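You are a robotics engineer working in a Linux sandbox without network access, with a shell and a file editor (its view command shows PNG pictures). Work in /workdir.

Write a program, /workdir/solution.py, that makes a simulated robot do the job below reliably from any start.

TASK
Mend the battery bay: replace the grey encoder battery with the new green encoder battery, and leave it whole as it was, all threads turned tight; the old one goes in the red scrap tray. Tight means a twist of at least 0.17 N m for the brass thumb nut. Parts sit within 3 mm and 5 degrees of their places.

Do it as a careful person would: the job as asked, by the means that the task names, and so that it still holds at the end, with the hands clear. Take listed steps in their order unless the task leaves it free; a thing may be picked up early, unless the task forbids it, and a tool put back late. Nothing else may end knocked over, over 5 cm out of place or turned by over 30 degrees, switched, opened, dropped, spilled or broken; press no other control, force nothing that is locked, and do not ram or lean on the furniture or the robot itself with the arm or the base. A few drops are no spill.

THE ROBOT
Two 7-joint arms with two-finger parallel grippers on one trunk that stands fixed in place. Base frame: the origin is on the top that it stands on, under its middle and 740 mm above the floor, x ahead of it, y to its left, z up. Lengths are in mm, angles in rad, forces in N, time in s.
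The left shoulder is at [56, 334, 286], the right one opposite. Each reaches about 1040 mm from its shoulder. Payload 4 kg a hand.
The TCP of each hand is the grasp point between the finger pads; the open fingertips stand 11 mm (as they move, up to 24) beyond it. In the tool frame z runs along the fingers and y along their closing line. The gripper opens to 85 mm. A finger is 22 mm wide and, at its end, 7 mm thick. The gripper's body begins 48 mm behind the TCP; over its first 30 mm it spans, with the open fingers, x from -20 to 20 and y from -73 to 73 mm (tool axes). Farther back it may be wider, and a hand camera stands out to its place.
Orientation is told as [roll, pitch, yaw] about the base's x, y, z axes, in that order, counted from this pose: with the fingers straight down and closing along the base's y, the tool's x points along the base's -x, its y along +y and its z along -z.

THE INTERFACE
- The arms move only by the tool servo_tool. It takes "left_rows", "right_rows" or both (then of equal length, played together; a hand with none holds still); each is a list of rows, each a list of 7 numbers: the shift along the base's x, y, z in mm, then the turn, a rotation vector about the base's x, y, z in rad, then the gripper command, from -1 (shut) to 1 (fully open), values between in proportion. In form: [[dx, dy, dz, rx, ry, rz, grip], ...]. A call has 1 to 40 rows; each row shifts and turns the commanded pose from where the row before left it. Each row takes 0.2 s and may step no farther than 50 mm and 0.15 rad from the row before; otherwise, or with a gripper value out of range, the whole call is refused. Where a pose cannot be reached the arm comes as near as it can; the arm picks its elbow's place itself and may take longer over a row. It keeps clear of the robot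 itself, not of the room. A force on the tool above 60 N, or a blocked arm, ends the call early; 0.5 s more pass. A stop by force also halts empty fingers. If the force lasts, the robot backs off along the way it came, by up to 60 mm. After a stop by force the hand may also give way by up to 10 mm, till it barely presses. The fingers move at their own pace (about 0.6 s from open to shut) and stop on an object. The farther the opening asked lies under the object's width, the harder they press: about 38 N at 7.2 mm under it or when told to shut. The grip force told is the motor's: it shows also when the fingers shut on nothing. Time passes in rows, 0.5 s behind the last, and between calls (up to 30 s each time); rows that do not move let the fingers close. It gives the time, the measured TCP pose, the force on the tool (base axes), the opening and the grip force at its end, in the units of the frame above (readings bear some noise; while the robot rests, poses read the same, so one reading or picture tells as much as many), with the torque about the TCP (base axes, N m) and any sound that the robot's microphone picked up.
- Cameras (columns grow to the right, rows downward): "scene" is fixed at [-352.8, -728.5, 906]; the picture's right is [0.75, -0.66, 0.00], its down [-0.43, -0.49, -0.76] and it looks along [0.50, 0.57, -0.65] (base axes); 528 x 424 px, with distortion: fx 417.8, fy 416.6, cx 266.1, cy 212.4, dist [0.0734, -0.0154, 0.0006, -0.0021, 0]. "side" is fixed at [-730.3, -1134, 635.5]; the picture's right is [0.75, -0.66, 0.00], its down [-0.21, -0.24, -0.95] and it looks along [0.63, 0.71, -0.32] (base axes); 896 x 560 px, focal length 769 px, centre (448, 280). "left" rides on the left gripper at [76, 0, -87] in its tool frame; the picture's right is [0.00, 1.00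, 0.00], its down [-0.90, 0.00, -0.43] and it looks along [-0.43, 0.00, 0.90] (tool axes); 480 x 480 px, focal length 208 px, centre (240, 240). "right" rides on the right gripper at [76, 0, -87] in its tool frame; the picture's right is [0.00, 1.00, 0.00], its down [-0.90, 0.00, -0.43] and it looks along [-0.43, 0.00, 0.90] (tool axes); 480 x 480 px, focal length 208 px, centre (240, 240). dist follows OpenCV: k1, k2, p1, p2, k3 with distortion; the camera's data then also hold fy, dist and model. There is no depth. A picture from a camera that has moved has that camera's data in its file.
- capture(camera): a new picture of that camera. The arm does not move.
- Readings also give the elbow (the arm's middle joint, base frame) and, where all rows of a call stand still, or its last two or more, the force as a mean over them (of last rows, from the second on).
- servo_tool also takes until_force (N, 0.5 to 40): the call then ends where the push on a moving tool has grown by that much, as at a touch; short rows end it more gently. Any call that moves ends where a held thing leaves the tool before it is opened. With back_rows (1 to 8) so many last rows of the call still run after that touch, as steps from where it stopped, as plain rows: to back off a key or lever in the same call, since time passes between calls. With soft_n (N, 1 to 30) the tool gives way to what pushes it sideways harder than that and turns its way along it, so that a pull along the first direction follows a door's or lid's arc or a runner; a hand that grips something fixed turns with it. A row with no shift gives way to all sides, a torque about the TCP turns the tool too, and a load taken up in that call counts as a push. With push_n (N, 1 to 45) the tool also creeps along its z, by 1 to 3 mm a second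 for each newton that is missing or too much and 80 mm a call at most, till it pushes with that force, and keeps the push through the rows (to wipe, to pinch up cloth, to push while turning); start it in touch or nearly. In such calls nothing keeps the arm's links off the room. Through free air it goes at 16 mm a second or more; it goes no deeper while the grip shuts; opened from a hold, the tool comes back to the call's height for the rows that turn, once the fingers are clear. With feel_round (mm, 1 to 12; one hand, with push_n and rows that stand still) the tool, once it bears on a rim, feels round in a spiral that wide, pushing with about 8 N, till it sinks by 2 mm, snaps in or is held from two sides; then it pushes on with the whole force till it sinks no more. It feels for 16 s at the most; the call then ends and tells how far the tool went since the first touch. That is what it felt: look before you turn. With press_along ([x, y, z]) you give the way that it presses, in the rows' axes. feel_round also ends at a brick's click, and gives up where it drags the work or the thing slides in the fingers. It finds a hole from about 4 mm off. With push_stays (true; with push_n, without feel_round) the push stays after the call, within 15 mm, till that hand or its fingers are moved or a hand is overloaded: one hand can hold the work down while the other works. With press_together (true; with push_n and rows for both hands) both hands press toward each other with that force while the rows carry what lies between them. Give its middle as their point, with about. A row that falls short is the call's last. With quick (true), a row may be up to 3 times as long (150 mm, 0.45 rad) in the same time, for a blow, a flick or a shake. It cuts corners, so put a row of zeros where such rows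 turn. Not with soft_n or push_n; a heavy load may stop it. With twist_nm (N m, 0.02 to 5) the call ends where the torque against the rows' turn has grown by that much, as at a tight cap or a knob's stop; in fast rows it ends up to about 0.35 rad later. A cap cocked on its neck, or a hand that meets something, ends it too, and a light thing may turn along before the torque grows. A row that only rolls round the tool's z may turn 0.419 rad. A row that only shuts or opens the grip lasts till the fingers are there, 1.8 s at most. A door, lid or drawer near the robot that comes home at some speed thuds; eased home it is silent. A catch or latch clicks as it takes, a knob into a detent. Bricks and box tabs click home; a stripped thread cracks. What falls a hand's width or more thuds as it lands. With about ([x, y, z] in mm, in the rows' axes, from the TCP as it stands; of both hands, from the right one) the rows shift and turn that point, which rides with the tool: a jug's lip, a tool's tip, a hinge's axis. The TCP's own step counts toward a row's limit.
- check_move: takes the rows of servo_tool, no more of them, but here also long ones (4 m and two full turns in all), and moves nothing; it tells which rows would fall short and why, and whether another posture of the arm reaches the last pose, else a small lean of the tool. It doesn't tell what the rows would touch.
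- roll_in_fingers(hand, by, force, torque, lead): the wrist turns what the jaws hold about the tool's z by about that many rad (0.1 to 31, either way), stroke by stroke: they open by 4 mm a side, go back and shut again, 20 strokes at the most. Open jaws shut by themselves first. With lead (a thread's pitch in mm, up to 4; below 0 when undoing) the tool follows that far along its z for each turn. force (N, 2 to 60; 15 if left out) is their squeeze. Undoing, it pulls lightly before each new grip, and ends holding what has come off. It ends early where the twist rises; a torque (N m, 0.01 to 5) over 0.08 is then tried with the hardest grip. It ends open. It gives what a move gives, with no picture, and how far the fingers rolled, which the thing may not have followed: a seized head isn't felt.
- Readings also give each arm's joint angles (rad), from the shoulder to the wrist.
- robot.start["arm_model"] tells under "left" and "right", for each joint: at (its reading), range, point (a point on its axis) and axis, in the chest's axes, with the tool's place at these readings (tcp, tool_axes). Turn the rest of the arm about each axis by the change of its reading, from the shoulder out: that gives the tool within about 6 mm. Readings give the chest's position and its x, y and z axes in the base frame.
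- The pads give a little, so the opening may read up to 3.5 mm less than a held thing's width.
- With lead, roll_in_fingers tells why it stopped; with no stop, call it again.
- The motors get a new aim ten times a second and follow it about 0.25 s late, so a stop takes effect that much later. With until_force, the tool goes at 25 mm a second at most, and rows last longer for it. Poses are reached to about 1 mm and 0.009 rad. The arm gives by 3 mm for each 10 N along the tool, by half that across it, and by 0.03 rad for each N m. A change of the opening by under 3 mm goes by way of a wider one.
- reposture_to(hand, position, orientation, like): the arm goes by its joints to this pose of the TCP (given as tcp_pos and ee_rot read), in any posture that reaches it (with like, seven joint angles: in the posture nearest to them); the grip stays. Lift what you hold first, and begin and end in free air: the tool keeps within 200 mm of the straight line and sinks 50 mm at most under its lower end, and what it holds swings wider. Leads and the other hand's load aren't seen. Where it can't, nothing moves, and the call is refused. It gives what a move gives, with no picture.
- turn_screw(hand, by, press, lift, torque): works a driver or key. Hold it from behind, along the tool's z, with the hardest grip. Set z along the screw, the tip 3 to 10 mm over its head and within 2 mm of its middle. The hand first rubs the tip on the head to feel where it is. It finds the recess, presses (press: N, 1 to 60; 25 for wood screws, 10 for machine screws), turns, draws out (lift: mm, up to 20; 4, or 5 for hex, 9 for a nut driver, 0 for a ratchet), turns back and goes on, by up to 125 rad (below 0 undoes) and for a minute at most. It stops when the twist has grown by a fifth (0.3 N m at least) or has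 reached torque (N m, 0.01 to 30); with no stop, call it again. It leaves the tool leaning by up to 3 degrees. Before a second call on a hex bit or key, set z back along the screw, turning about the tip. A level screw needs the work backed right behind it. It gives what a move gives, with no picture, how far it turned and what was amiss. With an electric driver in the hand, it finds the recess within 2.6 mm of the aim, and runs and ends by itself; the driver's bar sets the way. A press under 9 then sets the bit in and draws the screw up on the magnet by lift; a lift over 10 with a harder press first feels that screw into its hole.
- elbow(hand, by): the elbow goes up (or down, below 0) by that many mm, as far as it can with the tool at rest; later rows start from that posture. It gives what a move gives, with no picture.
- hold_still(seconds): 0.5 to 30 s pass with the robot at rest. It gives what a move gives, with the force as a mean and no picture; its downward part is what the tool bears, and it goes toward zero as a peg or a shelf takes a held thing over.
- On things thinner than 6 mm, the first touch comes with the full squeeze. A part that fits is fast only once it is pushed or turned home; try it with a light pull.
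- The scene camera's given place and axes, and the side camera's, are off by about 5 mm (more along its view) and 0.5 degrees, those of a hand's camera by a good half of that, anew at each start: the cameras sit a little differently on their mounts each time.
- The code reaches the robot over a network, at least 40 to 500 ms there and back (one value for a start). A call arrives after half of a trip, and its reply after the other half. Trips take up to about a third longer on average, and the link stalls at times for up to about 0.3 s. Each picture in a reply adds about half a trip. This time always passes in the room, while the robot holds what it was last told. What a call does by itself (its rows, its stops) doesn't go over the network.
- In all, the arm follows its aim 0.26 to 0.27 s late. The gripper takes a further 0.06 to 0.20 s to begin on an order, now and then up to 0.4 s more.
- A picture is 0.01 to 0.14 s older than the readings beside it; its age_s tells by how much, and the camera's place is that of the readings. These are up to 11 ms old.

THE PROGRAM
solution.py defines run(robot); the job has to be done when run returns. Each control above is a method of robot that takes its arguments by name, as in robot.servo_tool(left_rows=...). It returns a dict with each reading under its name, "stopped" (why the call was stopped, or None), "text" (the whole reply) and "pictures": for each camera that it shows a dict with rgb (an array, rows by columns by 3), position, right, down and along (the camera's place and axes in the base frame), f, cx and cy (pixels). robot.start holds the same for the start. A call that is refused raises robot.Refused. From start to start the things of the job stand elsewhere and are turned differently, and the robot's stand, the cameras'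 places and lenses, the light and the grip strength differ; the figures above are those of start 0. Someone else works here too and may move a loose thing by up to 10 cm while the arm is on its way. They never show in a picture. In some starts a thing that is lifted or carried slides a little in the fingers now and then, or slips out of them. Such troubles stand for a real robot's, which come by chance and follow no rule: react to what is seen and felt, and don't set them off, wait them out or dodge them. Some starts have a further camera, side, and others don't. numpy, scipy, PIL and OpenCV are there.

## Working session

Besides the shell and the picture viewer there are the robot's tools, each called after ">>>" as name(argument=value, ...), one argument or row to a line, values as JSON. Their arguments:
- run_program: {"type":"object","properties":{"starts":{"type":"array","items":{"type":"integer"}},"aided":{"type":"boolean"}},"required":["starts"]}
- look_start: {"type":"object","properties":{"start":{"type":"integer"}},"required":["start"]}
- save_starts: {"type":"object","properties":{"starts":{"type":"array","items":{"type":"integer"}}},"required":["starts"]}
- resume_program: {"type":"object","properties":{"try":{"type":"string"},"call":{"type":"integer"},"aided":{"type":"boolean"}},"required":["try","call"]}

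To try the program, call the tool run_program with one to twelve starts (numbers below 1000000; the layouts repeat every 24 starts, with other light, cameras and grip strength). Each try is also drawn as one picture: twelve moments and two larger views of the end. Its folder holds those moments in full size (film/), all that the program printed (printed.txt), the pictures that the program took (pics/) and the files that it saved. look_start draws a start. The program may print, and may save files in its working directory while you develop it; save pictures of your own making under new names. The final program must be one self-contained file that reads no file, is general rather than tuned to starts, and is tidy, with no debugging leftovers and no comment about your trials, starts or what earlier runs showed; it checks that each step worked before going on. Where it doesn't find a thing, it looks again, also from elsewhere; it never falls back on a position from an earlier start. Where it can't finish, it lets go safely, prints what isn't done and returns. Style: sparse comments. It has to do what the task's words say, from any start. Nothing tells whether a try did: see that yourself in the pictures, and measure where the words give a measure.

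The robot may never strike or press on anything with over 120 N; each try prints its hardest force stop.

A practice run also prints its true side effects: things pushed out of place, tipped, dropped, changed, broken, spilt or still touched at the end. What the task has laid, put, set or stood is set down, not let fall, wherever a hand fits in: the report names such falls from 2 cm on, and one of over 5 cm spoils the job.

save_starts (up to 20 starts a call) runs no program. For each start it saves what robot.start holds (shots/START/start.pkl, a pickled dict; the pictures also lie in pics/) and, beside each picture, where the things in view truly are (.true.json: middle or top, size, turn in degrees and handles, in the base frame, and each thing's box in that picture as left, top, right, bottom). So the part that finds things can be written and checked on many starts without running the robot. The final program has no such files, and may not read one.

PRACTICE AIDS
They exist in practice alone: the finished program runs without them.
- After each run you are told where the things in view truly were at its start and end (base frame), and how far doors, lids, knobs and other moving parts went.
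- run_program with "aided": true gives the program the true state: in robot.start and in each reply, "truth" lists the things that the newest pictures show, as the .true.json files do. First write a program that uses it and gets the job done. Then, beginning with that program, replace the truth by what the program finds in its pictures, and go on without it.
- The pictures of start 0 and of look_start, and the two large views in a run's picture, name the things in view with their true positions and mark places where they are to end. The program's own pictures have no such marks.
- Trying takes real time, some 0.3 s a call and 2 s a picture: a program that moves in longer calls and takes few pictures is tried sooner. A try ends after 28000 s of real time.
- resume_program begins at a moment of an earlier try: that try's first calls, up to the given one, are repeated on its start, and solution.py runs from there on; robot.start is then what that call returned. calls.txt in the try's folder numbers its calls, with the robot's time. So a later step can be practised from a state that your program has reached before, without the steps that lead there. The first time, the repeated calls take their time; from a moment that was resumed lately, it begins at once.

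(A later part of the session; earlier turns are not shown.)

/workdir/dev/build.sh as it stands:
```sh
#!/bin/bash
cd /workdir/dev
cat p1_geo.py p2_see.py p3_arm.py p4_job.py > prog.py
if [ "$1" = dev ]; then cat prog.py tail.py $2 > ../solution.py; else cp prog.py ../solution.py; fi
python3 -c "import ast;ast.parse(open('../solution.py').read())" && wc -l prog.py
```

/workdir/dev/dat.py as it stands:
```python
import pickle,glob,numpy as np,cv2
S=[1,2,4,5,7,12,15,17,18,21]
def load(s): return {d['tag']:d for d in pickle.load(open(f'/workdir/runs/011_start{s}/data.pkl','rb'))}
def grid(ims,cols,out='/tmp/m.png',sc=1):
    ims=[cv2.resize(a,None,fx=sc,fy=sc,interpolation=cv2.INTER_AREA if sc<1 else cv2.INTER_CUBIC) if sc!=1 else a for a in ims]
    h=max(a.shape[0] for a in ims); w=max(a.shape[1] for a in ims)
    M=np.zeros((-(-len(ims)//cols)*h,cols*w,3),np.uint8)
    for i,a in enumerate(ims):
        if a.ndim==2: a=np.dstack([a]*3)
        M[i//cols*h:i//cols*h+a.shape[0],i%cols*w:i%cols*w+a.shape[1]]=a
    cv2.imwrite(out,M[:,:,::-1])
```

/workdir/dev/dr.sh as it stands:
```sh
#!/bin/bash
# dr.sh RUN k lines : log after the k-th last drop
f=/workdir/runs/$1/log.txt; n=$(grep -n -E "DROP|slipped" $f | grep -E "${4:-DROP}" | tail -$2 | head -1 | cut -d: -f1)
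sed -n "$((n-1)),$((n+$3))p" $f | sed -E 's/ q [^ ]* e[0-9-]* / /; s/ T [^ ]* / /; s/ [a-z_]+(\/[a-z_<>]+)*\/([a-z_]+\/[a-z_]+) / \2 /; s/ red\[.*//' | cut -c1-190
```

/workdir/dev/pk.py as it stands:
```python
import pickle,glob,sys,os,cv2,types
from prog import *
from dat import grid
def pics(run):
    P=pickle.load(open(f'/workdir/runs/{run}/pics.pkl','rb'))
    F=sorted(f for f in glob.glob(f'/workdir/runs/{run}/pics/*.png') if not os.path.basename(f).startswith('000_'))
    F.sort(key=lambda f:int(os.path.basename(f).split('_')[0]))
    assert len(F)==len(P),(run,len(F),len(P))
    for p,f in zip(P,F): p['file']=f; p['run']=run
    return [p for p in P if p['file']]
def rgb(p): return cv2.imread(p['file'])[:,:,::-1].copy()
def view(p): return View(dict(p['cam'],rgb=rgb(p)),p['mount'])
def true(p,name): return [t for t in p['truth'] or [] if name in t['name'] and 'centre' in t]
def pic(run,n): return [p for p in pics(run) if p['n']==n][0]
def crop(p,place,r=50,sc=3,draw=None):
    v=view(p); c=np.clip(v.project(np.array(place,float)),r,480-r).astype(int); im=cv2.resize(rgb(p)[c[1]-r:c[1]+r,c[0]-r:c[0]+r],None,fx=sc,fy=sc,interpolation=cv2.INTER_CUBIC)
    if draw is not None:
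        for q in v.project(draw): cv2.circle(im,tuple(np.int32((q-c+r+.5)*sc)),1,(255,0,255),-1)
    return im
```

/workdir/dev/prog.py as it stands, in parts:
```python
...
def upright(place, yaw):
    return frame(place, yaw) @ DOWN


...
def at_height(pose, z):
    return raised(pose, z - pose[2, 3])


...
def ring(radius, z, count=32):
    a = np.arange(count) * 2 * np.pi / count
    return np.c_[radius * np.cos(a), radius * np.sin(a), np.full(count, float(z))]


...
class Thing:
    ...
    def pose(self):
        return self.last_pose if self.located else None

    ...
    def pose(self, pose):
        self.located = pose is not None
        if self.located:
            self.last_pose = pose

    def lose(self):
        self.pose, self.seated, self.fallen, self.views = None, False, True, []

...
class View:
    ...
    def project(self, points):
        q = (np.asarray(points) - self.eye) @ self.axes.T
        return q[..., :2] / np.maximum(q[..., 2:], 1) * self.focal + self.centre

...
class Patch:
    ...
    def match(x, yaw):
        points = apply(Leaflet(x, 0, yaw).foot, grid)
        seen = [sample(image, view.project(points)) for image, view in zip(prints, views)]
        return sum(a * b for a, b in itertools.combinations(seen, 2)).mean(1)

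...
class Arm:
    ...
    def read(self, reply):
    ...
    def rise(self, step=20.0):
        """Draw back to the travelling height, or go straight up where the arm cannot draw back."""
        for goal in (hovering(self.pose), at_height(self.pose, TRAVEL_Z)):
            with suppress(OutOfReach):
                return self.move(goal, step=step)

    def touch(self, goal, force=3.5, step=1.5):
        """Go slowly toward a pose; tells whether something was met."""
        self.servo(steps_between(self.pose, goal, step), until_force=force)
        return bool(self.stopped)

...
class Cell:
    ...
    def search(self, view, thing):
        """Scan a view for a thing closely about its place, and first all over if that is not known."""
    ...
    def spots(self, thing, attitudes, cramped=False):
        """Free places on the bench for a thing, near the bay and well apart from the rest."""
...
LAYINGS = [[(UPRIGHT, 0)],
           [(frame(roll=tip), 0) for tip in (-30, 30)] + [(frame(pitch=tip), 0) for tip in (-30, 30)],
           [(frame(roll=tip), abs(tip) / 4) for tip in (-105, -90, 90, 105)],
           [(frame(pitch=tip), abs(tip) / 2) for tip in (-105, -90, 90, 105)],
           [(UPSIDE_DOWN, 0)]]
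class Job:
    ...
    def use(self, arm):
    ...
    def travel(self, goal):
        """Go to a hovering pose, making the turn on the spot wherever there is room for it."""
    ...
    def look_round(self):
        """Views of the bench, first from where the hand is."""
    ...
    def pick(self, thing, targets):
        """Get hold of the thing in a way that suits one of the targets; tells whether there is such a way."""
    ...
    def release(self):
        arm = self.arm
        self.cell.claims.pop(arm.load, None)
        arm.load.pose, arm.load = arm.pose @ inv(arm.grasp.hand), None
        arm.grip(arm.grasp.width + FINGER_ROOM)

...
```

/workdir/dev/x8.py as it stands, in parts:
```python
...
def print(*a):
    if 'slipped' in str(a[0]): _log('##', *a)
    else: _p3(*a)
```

```bash
cd /workdir/dev; cat > slips.py <<'E'
import re,glob,collections
cnt=collections.Counter(); 
for f in sorted(glob.glob('/workdir/runs/*/log.txt')):
    T=open(f).read()
    if 'DROP' in T or 'slipped' not in T: continue
    L=T.split('\n'); t0=None; run=f.split('/')[-2]
    for i,l in enumerate(L):
        m=re.match(r"(\d+) t(\d+) [LR] (\S+) p (\S+)",l)
        if m:
            last=m
            if re.search(r'(take|stroke)/grip$',m.group(3)): g=m
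            if 'lift' in m.group(3) and (i==0 or 'lift' not in L[i-1]):
                t0=int(re.match(r"\d+ t(\d+)",[x for x in L[:i] if re.match(r"\d+ t\d",x)][-1]).group(1)); z0=eval(g.group(4))[2]; cnt['seat' if z0>75 else 'bench']+=1
        if 'slipped' in l and t0:
            nm=l.split()[3:5]; key={'green':'gre','grey':'gre','cover':'cov'}.get(nm[0],'bra')
            pic=next((x for x in L[i:] if 'PIC' in x and key in x),'')
            print(run,nm[0],'z0',round(z0),'dt',int(last.group(2))-t0,'at',[round(v) for v in eval(last.group(4))],'->',*[x for x in pic.split()[3:] if x.startswith(key) and not re.search(r',(90|63|17)\]y\S+t0',x)])
print(cnt)
E
python3 slips.py
```

```text
013_start13 green z0 34 dt 5 at [114, 0, 161] -> gre[219,-211,13]y-64.0t0
013_start3 green z0 35 dt 2 at [115, -141, 152] -> gre[80,-158,13]y-9.0t0
013_start3 green z0 34 dt 6 at [80, -158, 152] -> gre[89,-169,15]y-40.0t90
014_start13 green z0 35 dt 2 at [175, -216, 153] -> gre[149,-169,15]y-88.0t90 gre[170,-114,13]y-88.0t0
014_start3 grey z0 35 dt 2 at [133, -206, 143] -> gre[78,-121,13]y-112.0t0 gre[111,-201,13]y-88.0t0
014_start9 grey z0 35 dt 7 at [-19, -134, 152] -> gre[-4,-205,13]y-110.0t0 gre[-31,-136,26]y-128.0t90
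015_start13 cover z0 108 dt 12 at [69, -112, 152] -> cov[-5,-157,10]y129.0t0
015_start13 cover z0 31 dt 2 at [34, -192, 138] -> cov[34,-188,10]y180.0t0
015_start3 left z0 115 dt 5 at [103, -119, 153] -> bra[112,-29,93]y106.0t34 bra[116,-190,8]y96.0t0
015_start9 left z0 28 dt 6 at [-5, -145, 153] -> bra[-463,-356,-708]y56.0t44
020_start24 left z0 115 dt 5 at [128, -177, 150] ->
020_start26 right z0 115 dt 8 at [118, -159, 61] ->
020_start26 green z0 34 dt 2 at [50, -116, 150] ->
020_start30 grey z0 84 dt 3 at [117, 1, 152] ->
021_start26 cover z0 108 dt 5 at [115, 1, 154] -> cov[115,0,87]y-90.0t0
022_start3 left z0 27 dt 3 at [164, -240, 152] -> bra[134,-247,9]y28.0t174
022_start3 left z0 28 dt 3 at [98, -221, 122] -> bra[122,-231,8]y33.0t180
022_start30 right z0 115 dt 11 at [83, -147, 65] -> bra[146,-206,12]y-173.0t90
022_start30 cover z0 31 dt 4 at [35, -158, 150] -> cov[36,-159,10]y-60.0t0
022_start38 right z0 115 dt 9 at [99, -144, 152] -> bra[136,-331,12]y134.0t90
022_start40 left z0 27 dt 3 at [133, -205, 150] -> bra[133,-161,8]y-168.0t0
022_start9 left z0 28 dt 3 at [133, -210, 136] -> bra[133,-162,8]y-94.0t180
025_start24 green z0 35 dt 5 at [35, -178, 153] -> gre[36,-178,13]y-60.0t0
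025_start24 cover z0 31 dt 4 at [212, -271, 129] -> cov[212,-270,10]y-89.0t0
025_start24 cover z0 31 dt 66 at [35, -159, 101] -> cov[33,-160,10]y-60.0t0
025_start24 right z0 27 dt 4 at [101, -144, 152] -> bra[133,-210,8]y94.0t0 bra[100,-144,8]y112.0t0
025_start24 left z0 27 dt 3 at [132, -211, 153] -> bra[218,-318,12]y176.0t45
025_start3 right z0 27 dt 3 at [118, -194, 142] -> bra[166,-242,8]y90.0t0 bra[118,-234,8]y-88.0t180
025_start3 right z0 26 dt 15 at [114, -157, 153] -> bra[166,-242,8]y90.0t0 bra[114,-161,12]y-95.0t90
025_start9 left z0 27 dt 5 at [132, -208, 152] -> bra[95,-220,8]y-99.0t0
026_start38 left z0 28 dt 6 at [130, -63, 150] -> bra[142,-176,8]y171.0t0
026_start49 cover z0 32 dt 4 at [99, -145, 153] -> cov[99,-143,10]y0.0t0
026_start55 green z0 32 dt 3 at [39, -198, 147] -> gre[41,-216,13]y54.0t0
026_start55 green z0 33 dt 14 at [210, -305, 64] -> gre[214,-316,13]y91.0t0
026_start57 green z0 35 dt 4 at [-1, -201, 153] -> gre[3,-194,13]y-115.0t0
026_start57 right z0 27 dt 3 at [133, -126, 152] -> bra[37,-128,8]y91.0t0 bra[176,-151,8]y84.0t180
026_start57 left z0 26 dt 4 at [37, -127, 132] -> bra[35,-99,8]y95.0t0
Counter({'bench': 117, 'seat': 85})
```

```bash
cd /workdir/dev; ./dr.sh 027_start2 1 8; echo; ./dr.sh 027_start0 1 900 | grep -E "sight g.* [0-9.]* \[|##|PIC|/grip" | sed -E 's/cov[^ ]* //; s/bra[^ ]* //g; s/gre\[43[^ ]* //' | awk '/PIC/{k=$4; if(k==p) next; p=k} {print}' | cut -c1-120| head -60
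```

```text
265 t662 L travel/swing p 51.0,-114.4,151.4 r 0.0,-0.1,-180.0 F 0.3,-0.1,0.7 w 52.0 
#### DROP green battery
266 t664 L move/_sv p 102.1,-21.4,152.3 r 0.1,-0.2,-180.0 F 0.3,0.1,-0.3 w 57.7  heard: thud
267 t665 L move/_sv p 101.8,-21.2,151.9 r 0.0,-0.1,-180.0 F 0.7,-0.1,0.3 w 49.7 
## Setback: the green battery slipped out of the fingers
268 look_round/look PIC cov[84,-193,10]y29.0t0 gre[54,-179,20]y73.0t97 bra[34,-160,8]y-29.0t0 bra[132,-224,8]y133.0t0 gre[102,207,17]y-115.0t0
     sight green battery 0.48 [  56.3 -171.5   12.5] 68.5 up [ 0.  0. -1.] 7.7s
269 t674 L move/_sv p 116.3,-1.1,199.7 r 0.0,0.1,-180.0 F 0.0,0.0,0.8 w 49.7 
270 look_round/look PIC cov[84,-193,10]y29.0t0 gre[54,-179,20]y73.0t97 bra[34,-160,8]y-29.0t0 bra[132,-224,8]y133.0t0 gre[102,207,17]y-115.0t0
     sight green battery 0.78 [  51.8 -180.7   15. ] -109.2 up [0. 1. 0.] 8.0s

#### DROP grey battery
## Setback: the grey battery slipped out of the fingers
250 look_round/look PIC gre[-95,277,-727]y175.0t180
     sight grey battery 0.54 [ -4.  209.3  15. ] -109.0 up [0. 1. 0.] 11.1s
     sight grey battery 0.55 [34.6 97.  12.5] -19.6 up [0. 0. 1.] 13.6s
     sight grey battery 0.45 [ -4.4 110.1  12.5] -21.3 up [0. 0. 1.] 10.1s
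     sight grey battery 0.46 [110.4 383.4  12.5] 1.5 up [0. 0. 1.] 8.2s
     sight grey battery 0.46 [  84.6 -137.    31. ] -90.0 up [1. 0. 0.] 15.3s
     sight grey battery 0.44 [  84.4 -121.    17.5] -89.9 up [0. 0. 1.] 12.5s
     sight grey battery 0.46 [  79.9 -148.2   31. ] -96.4 up [1. 0. 0.] 11.9s
     sight grey battery 0.53 [46.  45.4 20. ] -118.3 up [ 0. -1.  0.] 17.8s
## Setback: the grey battery is not where it was
     sight grey battery 0.55 [  6.5 111.8  15. ] -20.1 up [0. 1. 0.] 12.5s
     sight grey battery 0.44 [110.9 145.9  15. ] 69.4 up [0. 1. 0.] 14.4s
     sight grey battery 0.56 [36.  96.5 12.5] -18.4 up [0. 0. 1.] 13.8s
     sight grey battery 0.44 [184.8  38.1  20. ] -119.0 up [ 0. -1.  0.] 15.2s
     sight grey battery 0.43 [  69.2 -223.7   15. ] -96.4 up [ 0. -1.  0.] 9.6s
     sight grey battery 0.45 [  86.7 -138.1   31. ] -93.9 up [1. 0. 0.] 12.2s
     sight grey battery 0.53 [  82.7 -136.7   31. ] -90.2 up [1. 0. 0.] 13.6s
## Setback: the grey battery is not where it was
     sight grey battery 0.5 [  84.4 -161.    17.5] -87.9 up [0. 0. 1.] 13.5s
     sight grey battery 0.46 [ -4.7 110.4  12.5] -20.9 up [0. 0. 1.] 8.6s
     sight grey battery 0.45 [109.1 383.6  12.5] 0.1 up [0. 0. 1.] 8.9s
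     sight grey battery 0.55 [35.7 96.2 12.5] -19.5 up [0. 0. 1.] 14.7s
     sight grey battery 0.42 [-28.1 160.5  12.5] 70.7 up [0. 0. 1.] 11.1s
     sight grey battery 0.45 [  86.8 -138.2   31. ] -93.8 up [1. 0. 0.] 12.1s
     sight grey battery 0.49 [  82.9 -137.5   31. ] -90.2 up [1. 0. 0.] 14.5s
## Setback: the grey battery is not where it was
     sight grey battery 0.47 [ -7.  219.1  12.5] 69.7 up [0. 0. 1.] 18.7s
     sight grey battery 0.46 [108.3 383.9  12.5] -0.1 up [0. 0. 1.] 9.1s
     sight grey battery 0.46 [  86.9 -138.8   31. ] -93.1 up [1. 0. 0.] 14.1s
     sight grey battery 0.49 [  83.7 -137.    31. ] -90.0 up [1. 0. 0.] 14.0s
     sight grey battery 0.46 [  84.9 -163.6   17.5] -89.9 up [0. 0. 1.] 2.6s
## Setback: the grey battery is not where it was
     sight grey battery 0.49 [  84.1 -150.8   31. ] -72.7 up [-1.  0.  0.] 3.0s
## Setback: the grey battery is not where it was
## Setback: the grey battery is not where it was
     sight grey battery 0.45 [77.1 12.8 62.5] -62.7 up [0. 0. 1.] 16.8s
     sight grey battery 0.44 [  69.8 -224.8   15. ] -98.2 up [ 0. -1.  0.] 12.4s
     sight grey battery 0.5 [  84.8 -143.3   31. ] 61.9 up [-1.  0.  0.] 12.0s
     sight grey battery 0.5 [  82.8 -137.4   31. ] 90.0 up [-1.  0.  0.] 16.0s
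     sight grey battery 0.43 [-27.9 160.8  12.5] -109.4 up [0. 0. 1.] 9.9s
     sight grey battery 0.55 [35.7 97.  12.5] -19.5 up [0. 0. 1.] 12.9s
     sight grey battery 0.45 [ -8.1 217.8  12.5] -109.2 up [0. 0. 1.] 9.9s
     sight grey battery 0.45 [ -4.8 110.5  12.5] -20.8 up [0. 0. 1.] 9.2s
     sight grey battery 0.45 [108.8 383.7  12.5] -0.0 up [0. 0. 1.] 8.6s
## Setback: the grey battery is not where it was
     sight grey battery 0.5 [  83.9 -160.1   17.5] -89.8 up [0. 0. 1.] 13.5s
     sight grey battery 0.46 [ -4.9 110.3  12.5] -20.6 up [0. 0. 1.] 8.0s
     sight grey battery 0.48 [ -7.  218.5  12.5] 70.2 up [0. 0. 1.] 13.4s
     sight grey battery 0.43 [  84.6 -121.5   17.5] -89.1 up [0. 0. 1.] 10.1s
     sight grey battery 0.45 [  82.3 -137.1   31. ] -91.2 up [1. 0. 0.] 11.5s
     sight grey battery 0.43 [77.  20.4 62.5] -89.6 up [0. 0. 1.] 15.8s
     sight grey battery 0.48 [  74.  -152.6   31. ] -74.1 up [-1.  0.  0.] 2.4s
## Setback: the grey battery is not where it was
     sight grey battery 0.48 [  72.5 -136.    31. ] 82.7 up [-1.  0.  0.] 3.8s
## Setback: the grey battery is not where it was
## Setback: the grey battery is not where it was
     sight grey battery 0.68 [40.5 62.3 20. ] 85.0 up [0. 1. 0.] 17.3s
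     sight grey battery 0.42 [  86.4 -121.7   17.5] 85.9 up [0. 0. 1.] 14.9s
```

```bash
cd /workdir/dev; ./dr.sh 027_start2 1 42 | tail -32 | sed -E 's/cov[^ ]* //; s/bra[^ ]* //g' | cut -c1-150; echo; ./dr.sh 027_start5 1 900 | grep -E "##|PIC" | sed -E 's/cov[^ ]* //; s/bra[^ ]* //g; s/gre\[52[^ ]* //' | awk '/PIC/{k=$4; if(k==p||k=="") next; p=k} {print}' | cut -c1-120| grep PIC; grep "sight grey" ../runs/027_start5/log.txt | awk '$4>0.6' | head -12
```

```text
273 t689 L move/_sv p 67.6,-91.9,173.4 r 0.1,7.8,160.8 F 0.2,0.1,-0.6 w 65.7 
274 t690 L move/_sv p 26.9,-171.5,152.2 r -0.1,15.1,160.9 F -1.0,0.1,0.4 w 65.7 
275 confirm/look PIC gre[54,-179,20]y73.0t97 gre[102,207,17]y-115.0t0
     sight green battery 0.94 [  52.8 -177.7   15. ] -106.4 up [0. 1. 0.] 2.4s
276 t697 L move/_sv p 38.8,-173.1,75.6 r 0.0,15.1,163.4 F -0.1,-1.1,0.0 w 65.7 
277 confirm/look PIC gre[54,-179,20]y73.0t97 gre[102,207,17]y-115.0t0
     sight green battery 0.77 [  53.2 -177.5   15. ] -106.5 up [0. 1. 0.] 3.6s
278 t703 L move/_sv p 41.0,-174.6,59.9 r 0.0,15.1,163.4 F -0.3,0.0,-0.3 w 65.7 
279 t705 L touch/_sv p 47.8,-175.7,36.6 r -0.1,14.8,163.6 F 0.0,0.4,-0.3 w 65.7 
280 t706 L grip/_sv p 47.6,-175.6,36.6 r -0.1,14.8,163.6 F -0.9,-0.8,-0.3 w 53.5 
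281 t708 L grip/_sv p 47.6,-175.6,36.5 r -0.1,14.8,163.6 F 1.0,0.0,-0.7 w 53.5 
282 t710 L move/_sv p 27.3,-169.9,152.0 r 0.0,14.8,163.6 F 0.6,-0.8,-0.3 w 53.5 
283 t712 L move/_sv p 71.0,-83.9,152.3 r 0.1,7.4,163.7 F 0.4,0.4,0.0 w 53.5 
284 t713 L move/_sv p 115.3,-0.4,151.5 r -0.2,0.0,163.5 F -0.3,-0.2,-0.4 w 53.5 
285 t721 L travel/swing p 115.4,0.2,151.9 r 0.0,0.1,30.3 F -0.6,-0.8,0.0 w 52.9 
286 t722 L move/_sv p 88.1,-39.1,151.5 r -0.2,-10.7,30.1 F 0.4,0.7,-0.7 w 53.4 
287 t724 L move/_sv p 63.0,-77.9,152.4 r 0.2,-21.1,30.2 F -0.4,-0.5,-0.2 w 53.0 
288 t725 L move/_sv p 42.4,-106.0,151.8 r 0.3,-29.0,29.9 F -0.9,0.4,-1.1 w 53.0 
289 t727 L move/_sv p 23.6,-136.0,152.3 r -0.1,-37.0,30.0 F 0.0,0.4,-1.0 w 53.0 
290 tuck/swing REFUSED it found no way there; nothing moved {'hand': 'left', 'position': [23.6, -136.0, 152.3], 'orientation': [-0.0009999999999999454
291 tuck/swing REFUSED it found no way there; nothing moved {'hand': 'left', 'position': [23.6, -136.0, 152.3], 'orientation': [-0.0009999999999999454
292 tuck/swing REFUSED it found no way there; nothing moved {'hand': 'left', 'position': [23.6, -136.0, 152.3], 'orientation': [-0.0009999999999999454
293 t730 L move/_sv p 3.0,-164.8,151.6 r -0.1,-45.0,30.0 F 0.5,-0.7,-1.6 w 53.0 
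294 tuck/swing REFUSED it found no way there; nothing moved {'hand': 'left', 'position': [3.0, -164.8, 151.6], 'orientation': [-0.0019999999999999463,
295 tuck/swing REFUSED it found no way there; nothing moved {'hand': 'left', 'position': [3.0, -164.8, 151.6], 'orientation': [-0.0019999999999999463,
296 tuck/swing REFUSED it found no way there; nothing moved {'hand': 'left', 'position': [3.0, -164.8, 151.6], 'orientation': [-0.0019999999999999463,
297 set_down/look PIC gre[12,-159,137]y-56.0t36 gre[102,207,17]y-115.0t0
     sight scrap tray 0.0 0.1s
298 t733 L move/_sv p 31.6,-148.3,58.4 r -0.2,-45.0,30.0 F 0.0,0.4,-1.4 w 53.0 
299 t738 L touch/_sv p 57.4,-133.2,29.6 r 0.1,-45.5,30.3 F -0.2,-0.3,1.3 w 52.0 STOP row 22 (left hand): the held thing left the tool; the commanded p
## Setback: the green battery slipped out of the fingers
300 t742 L move/_sv p 3.5,-163.7,151.7 r 0.1,-45.4,30.3 F 0.5,-0.2,0.4 w 52.0 

225 look_round/look PIC gre[171,236,26]y-75.0t155
327 confirm/look PIC gre[172,237,26]y-75.0t155
339 confirm/look PIC gre[172,236,27]y-76.0t153
521 confirm/look PIC gre[170,238,27]y-78.0t153
     sight grey battery 0.73 [171.4 233.9  16.5] 105.5 up [ 0.  0. -1.] 11.4s
     sight grey battery 0.7 [173.7 235.5  16.5] 98.1 up [ 0.  0. -1.] 15.4s
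     sight grey battery 0.74 [176.2 237.7  16.5] 91.8 up [ 0.  0. -1.] 13.3s
     sight grey battery 0.61 [177.1 244.4  16.5] 95.2 up [ 0.  0. -1.] 19.2s
     sight grey battery 0.65 [169.  232.   16.5] 113.6 up [ 0.  0. -1.] 2.0s
     sight grey battery 0.81 [175.  236.7  16.5] 98.0 up [ 0.  0. -1.] 0.7s
     sight grey battery 0.77 [175.7 236.6  16.5] 95.7 up [ 0.  0. -1.] 1.2s
     sight grey battery 0.72 [171.2 233.5  16.5] 104.8 up [ 0.  0. -1.] 11.6s
     sight grey battery 0.72 [174.  238.9  16.5] 96.9 up [ 0.  0. -1.] 13.7s
     sight grey battery 0.78 [175.7 234.7  16.5] 95.3 up [ 0.  0. -1.] 1.7s
     sight grey battery 0.66 [180.3 236.7  16.5] 80.9 up [ 0.  0. -1.] 3.8s
     sight grey battery 0.67 [172.2 235.4  16.5] 104.5 up [ 0.  0. -1.] 1.6s
```

```bash
cd /workdir; ls runs/027_start19/film | tail -5; python3 -c "
import cv2,glob,numpy as np
a=cv2.imread('runs/027_start19/film.png'); print(a.shape); h=a.shape[0]; cv2.imwrite('/tmp/a.png',a[int(h*0.52):])"
```

```text
07_167s.png
08_200s.png
09_237s.png
10_307s.png
11_368s.png
(1000, 1280, 3)
```

View /tmp/a.png

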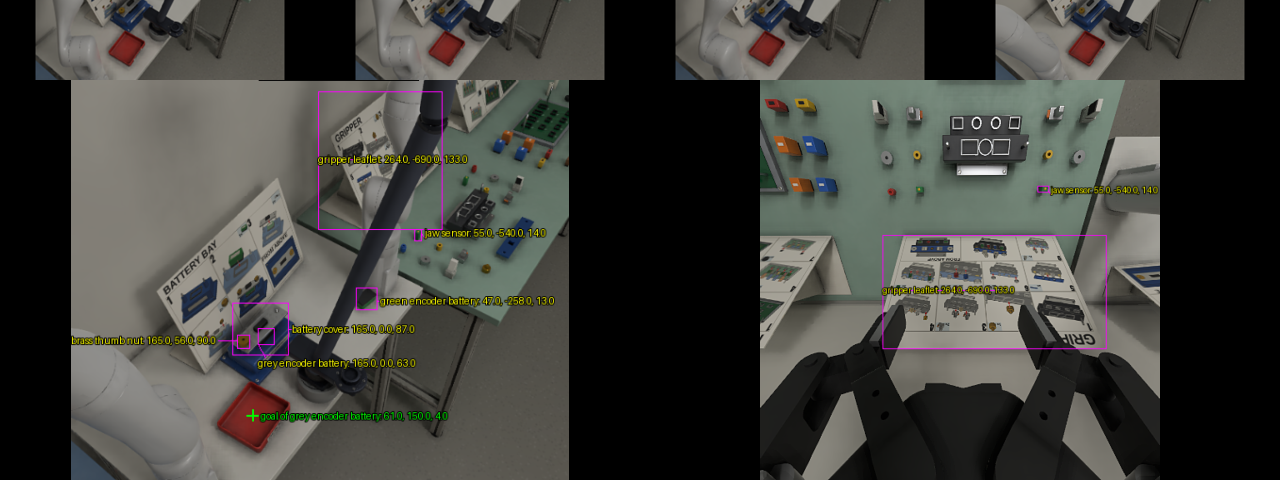

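View /workdir/start0/pics/000_scene.png

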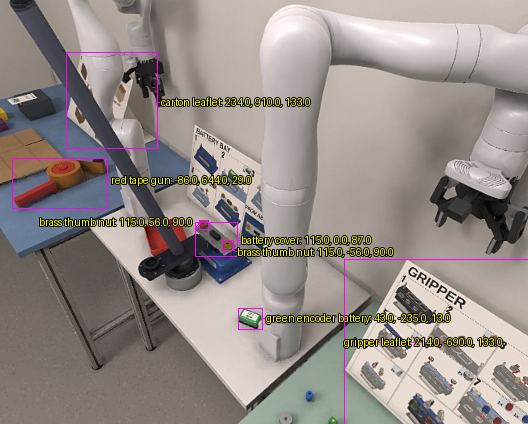

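```bash
cd /workdir/dev; export OMP_NUM_THREADS=1; python3 - <<'E'
from pk import *
ims=[]
def some(run,place,n0,k,r,draw=None):
    out=[]
    for p in pics(run):
        if p['n']>=n0:
            v=view(p); q=v.project(np.array(place,float))
            if 40<q[0]<440 and 30<q[1]<265 and norm(v.eye-place)<340: out.append(cv2.resize(crop(p,place,r,3,draw),(240,240),interpolation=cv2.INTER_AREA)); print(run,p['n'],end=' ')
        if len(out)==k: break
    return out+[np.zeros((240,240,3),np.uint8)]*(k-len(out))
rows=[some('027_start8',(43,-185,12),193,5,75),some('027_start11',(169,-128,10),130,5,75),some('027_start5',(171,236,26),225,3,40)+some('027_start19',(-8,-55,8),80,2,70,np.vstack([ring(55,0),ring(55,48)]))]
cv2.imwrite('/tmp/a.png',np.vstack([np.hstack(r) for r in rows])[:,:,::-1])
E
grep -n "DROP cover" -A3 ../runs/027_start11/log.txt | cut -c1-100; grep -n "cover slipped" -B3 ../runs/027_start11/log.txt | cut -c1-200
```

```text
027_start8 193 027_start8 196 027_start8 199 027_start8 201 027_start8 204 027_start11 181 027_start11 186 027_start11 202 027_start11 204 027_start11 207 027_start5 225 027_start5 227 027_start5 234 027_start19 116 027_start19 119 223:#### DROP cover
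224-195 t464 L take_off/lay_aside/relay/set_down/carry/travel/glide/move/_sv p 147.2,-207.1,150.5 r 
225-196 t465 L take_off/lay_aside/relay/set_down/carry/travel/glide/move/_sv p 147.3,-206.9,150.6 r 
226-## Setback: the cover slipped out of the fingers
223-#### DROP cover
224-195 t464 L take_off/lay_aside/relay/set_down/carry/travel/glide/move/_sv p 147.2,-207.1,150.5 r -0.1,0.4,89.8 q -0.0,0.0,1.1,0.2 e113 F 0.7,0.1,0.7 T 0.02,-0.02,0.02 w 19.7 
225-196 t465 L take_off/lay_aside/relay/set_down/carry/travel/glide/move/_sv p 147.3,-206.9,150.6 r -0.1,0.4,89.8 q -0.0,0.0,1.1,0.2 e111 F -0.5,0.7,0.4 T -0.01,0.01,-0.03 w 11.7 
226:## Setback: the cover slipped out of the fingers
```

View /tmp/a.png

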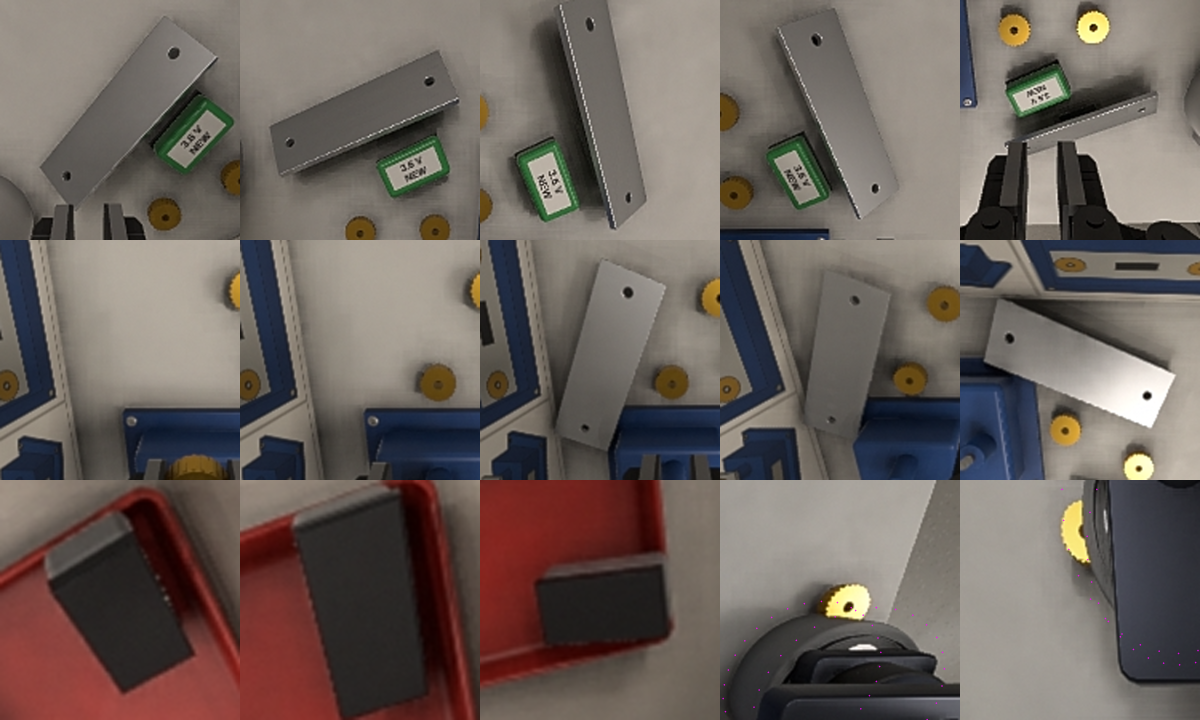

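```bash
cd /workdir/dev; export OMP_NUM_THREADS=1; mkdir -p old4; cp p?_*.py old4/
cat > b1.py <<'E'
# list battery resting cases (fallen) with truth
from pk import *
import collections
C=collections.OrderedDict()
for f in sorted(glob.glob('/workdir/runs/*/pics.pkl')):
    run=f.split('/')[-2]
    if run<'014': continue
    try: P=pics(run)
    except AssertionError: continue
    for p in P:
        if p.get('leaflet') is None or p['bay'] is None: continue
        for nm in ('grey enc','green enc'):
            for t in true(p,nm):
                if t.get('tilt',0)>3 and p['load'] is None and t['centre'][2]>0:
                    C.setdefault((run,nm,tuple(int(round(x/6)) for x in t['centre']),round(t['tilt']/6)),[]).append((p,t))
pickle.dump(C,open('/tmp/bat.pkl','wb'))
for k,v in C.items(): print(k[0],k[1],v[0][1]['centre'],v[0][1]['tilt'],len(v),end=' | ')
E
python3 b1.py
```

```text
014_start13 green enc [149.0, -169.0, 15.0] 90 3 | 014_start13 green enc [222.0, -282.0, 15.0] 90 1 | 014_start14 grey enc [95.0, 177.0, 13.0] 180 5 | 014_start14 green enc [23.0, -114.0, 15.0] 90 5 | 014_start14 green enc [52.0, -132.0, 15.0] 90 3 | 014_start9 grey enc [208.0, -150.0, 15.0] 90 5 | 014_start9 grey enc [-10.0, -79.0, 15.0] 90 5 | 014_start9 grey enc [-19.0, -133.0, 13.0] 180 5 | 014_start9 grey enc [-31.0, -136.0, 26.0] 90 17 | 014_start9 grey enc [-76.0, -130.0, 26.0] 90 1 | 014_start9 green enc [-6.0, -143.0, 13.0] 180 1 | 017_start4 green enc [182.0, -194.0, 15.0] 90 5 | 027_start1 grey enc [-19.0, 95.0, 13.0] 180 3 | 027_start1 grey enc [49.0, 185.0, 17.0] 180 32 | 027_start2 green enc [54.0, -179.0, 20.0] 97 4 | 027_start2 green enc [12.0, -159.0, 139.0] 27 1 | 027_start2 green enc [30.0, -161.0, 154.0] 72 1 | 027_start2 green enc [117.0, -121.0, 155.0] 72 1 | 027_start2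 green enc [115.0, -2.0, 154.0] 72 1 | 027_start2 green enc [117.0, 0.0, 185.0] 72 1 | 027_start2 green enc [117.0, -151.0, 184.0] 72 1 | 027_start2 green enc [114.0, -152.0, 183.0] 72 1 | 027_start2 green enc [115.0, 0.0, 185.0] 72 1 | 027_start2 green enc [176.0, -250.0, 185.0] 72 1 | 027_start2 green enc [148.0, 740.0, 384.0] 72 9 | 027_start4 grey enc [190.0, 91.0, 17.0] 159 8 | 027_start4 grey enc [44.0, 199.0, 17.0] 180 29 | 027_start5 grey enc [171.0, 236.0, 26.0] 155 22 | 027_start5 grey enc [172.0, 237.0, 26.0] 155 2 | 027_start5 grey enc [172.0, 236.0, 27.0] 153 29 | 027_start5 grey enc [170.0, 238.0, 27.0] 153 1 | 027_start6 green enc [171.0, -166.0, 15.0] 90 3 | 027_start6 green enc [147.0, -129.0, 15.0] 90 4 | 
```

```bash
cd /workdir/dev; cat > x9.py <<'E'
def _drop(s, thing):
    r = np.random.default_rng(int(abs(s.arm.mount).sum() * 1e6) + len(thing.name))
    if not s.pick(thing, s.cell.spots(thing, LAYINGS[0], True)): return
    arm, bx = s.arm, s.cell.bay[0, 3]
    if thing is s.cover: p = (bx + r.uniform(-10, 10), r.uniform(-125, -70)); h = r.uniform(20, 160)
    elif thing is s.old:
        a = r.uniform(-1.5, 1.5); p = s.tray.pose[:2, 3] + r.uniform(35, 60) * np.array([np.cos(a), np.sin(a)]); h = r.uniform(0, 180)
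    else: p = (bx + r.uniform(-15, 15), r.uniform(-50, 50)); h = r.uniform(0, 180)
    s.travel(upright((*p, 152), h * arm.side))
    if thing is s.old: arm.touch(at_height(arm.pose, 85), step=5)
    if thing is s.new: arm.touch(at_height(arm.pose, 135), step=5)
    s.release(); thing.lose(); arm.rise()
def _round(s, _):
    for v in s.look_round():
        if s.arm.side < 0: break
_steps = Job.steps
Job.steps = lambda s: _steps(s)[:6] + [('drop', lambda t: _drop(s, t), t) for t in (s.cover, s.old, s.new)] + [('look', lambda _: [s.use(s.arms[1])] + list(itertools.islice(s.look_round(), 7)), None)]
E
./build.sh dev x9.py
```

```text
1569 prog.py
```

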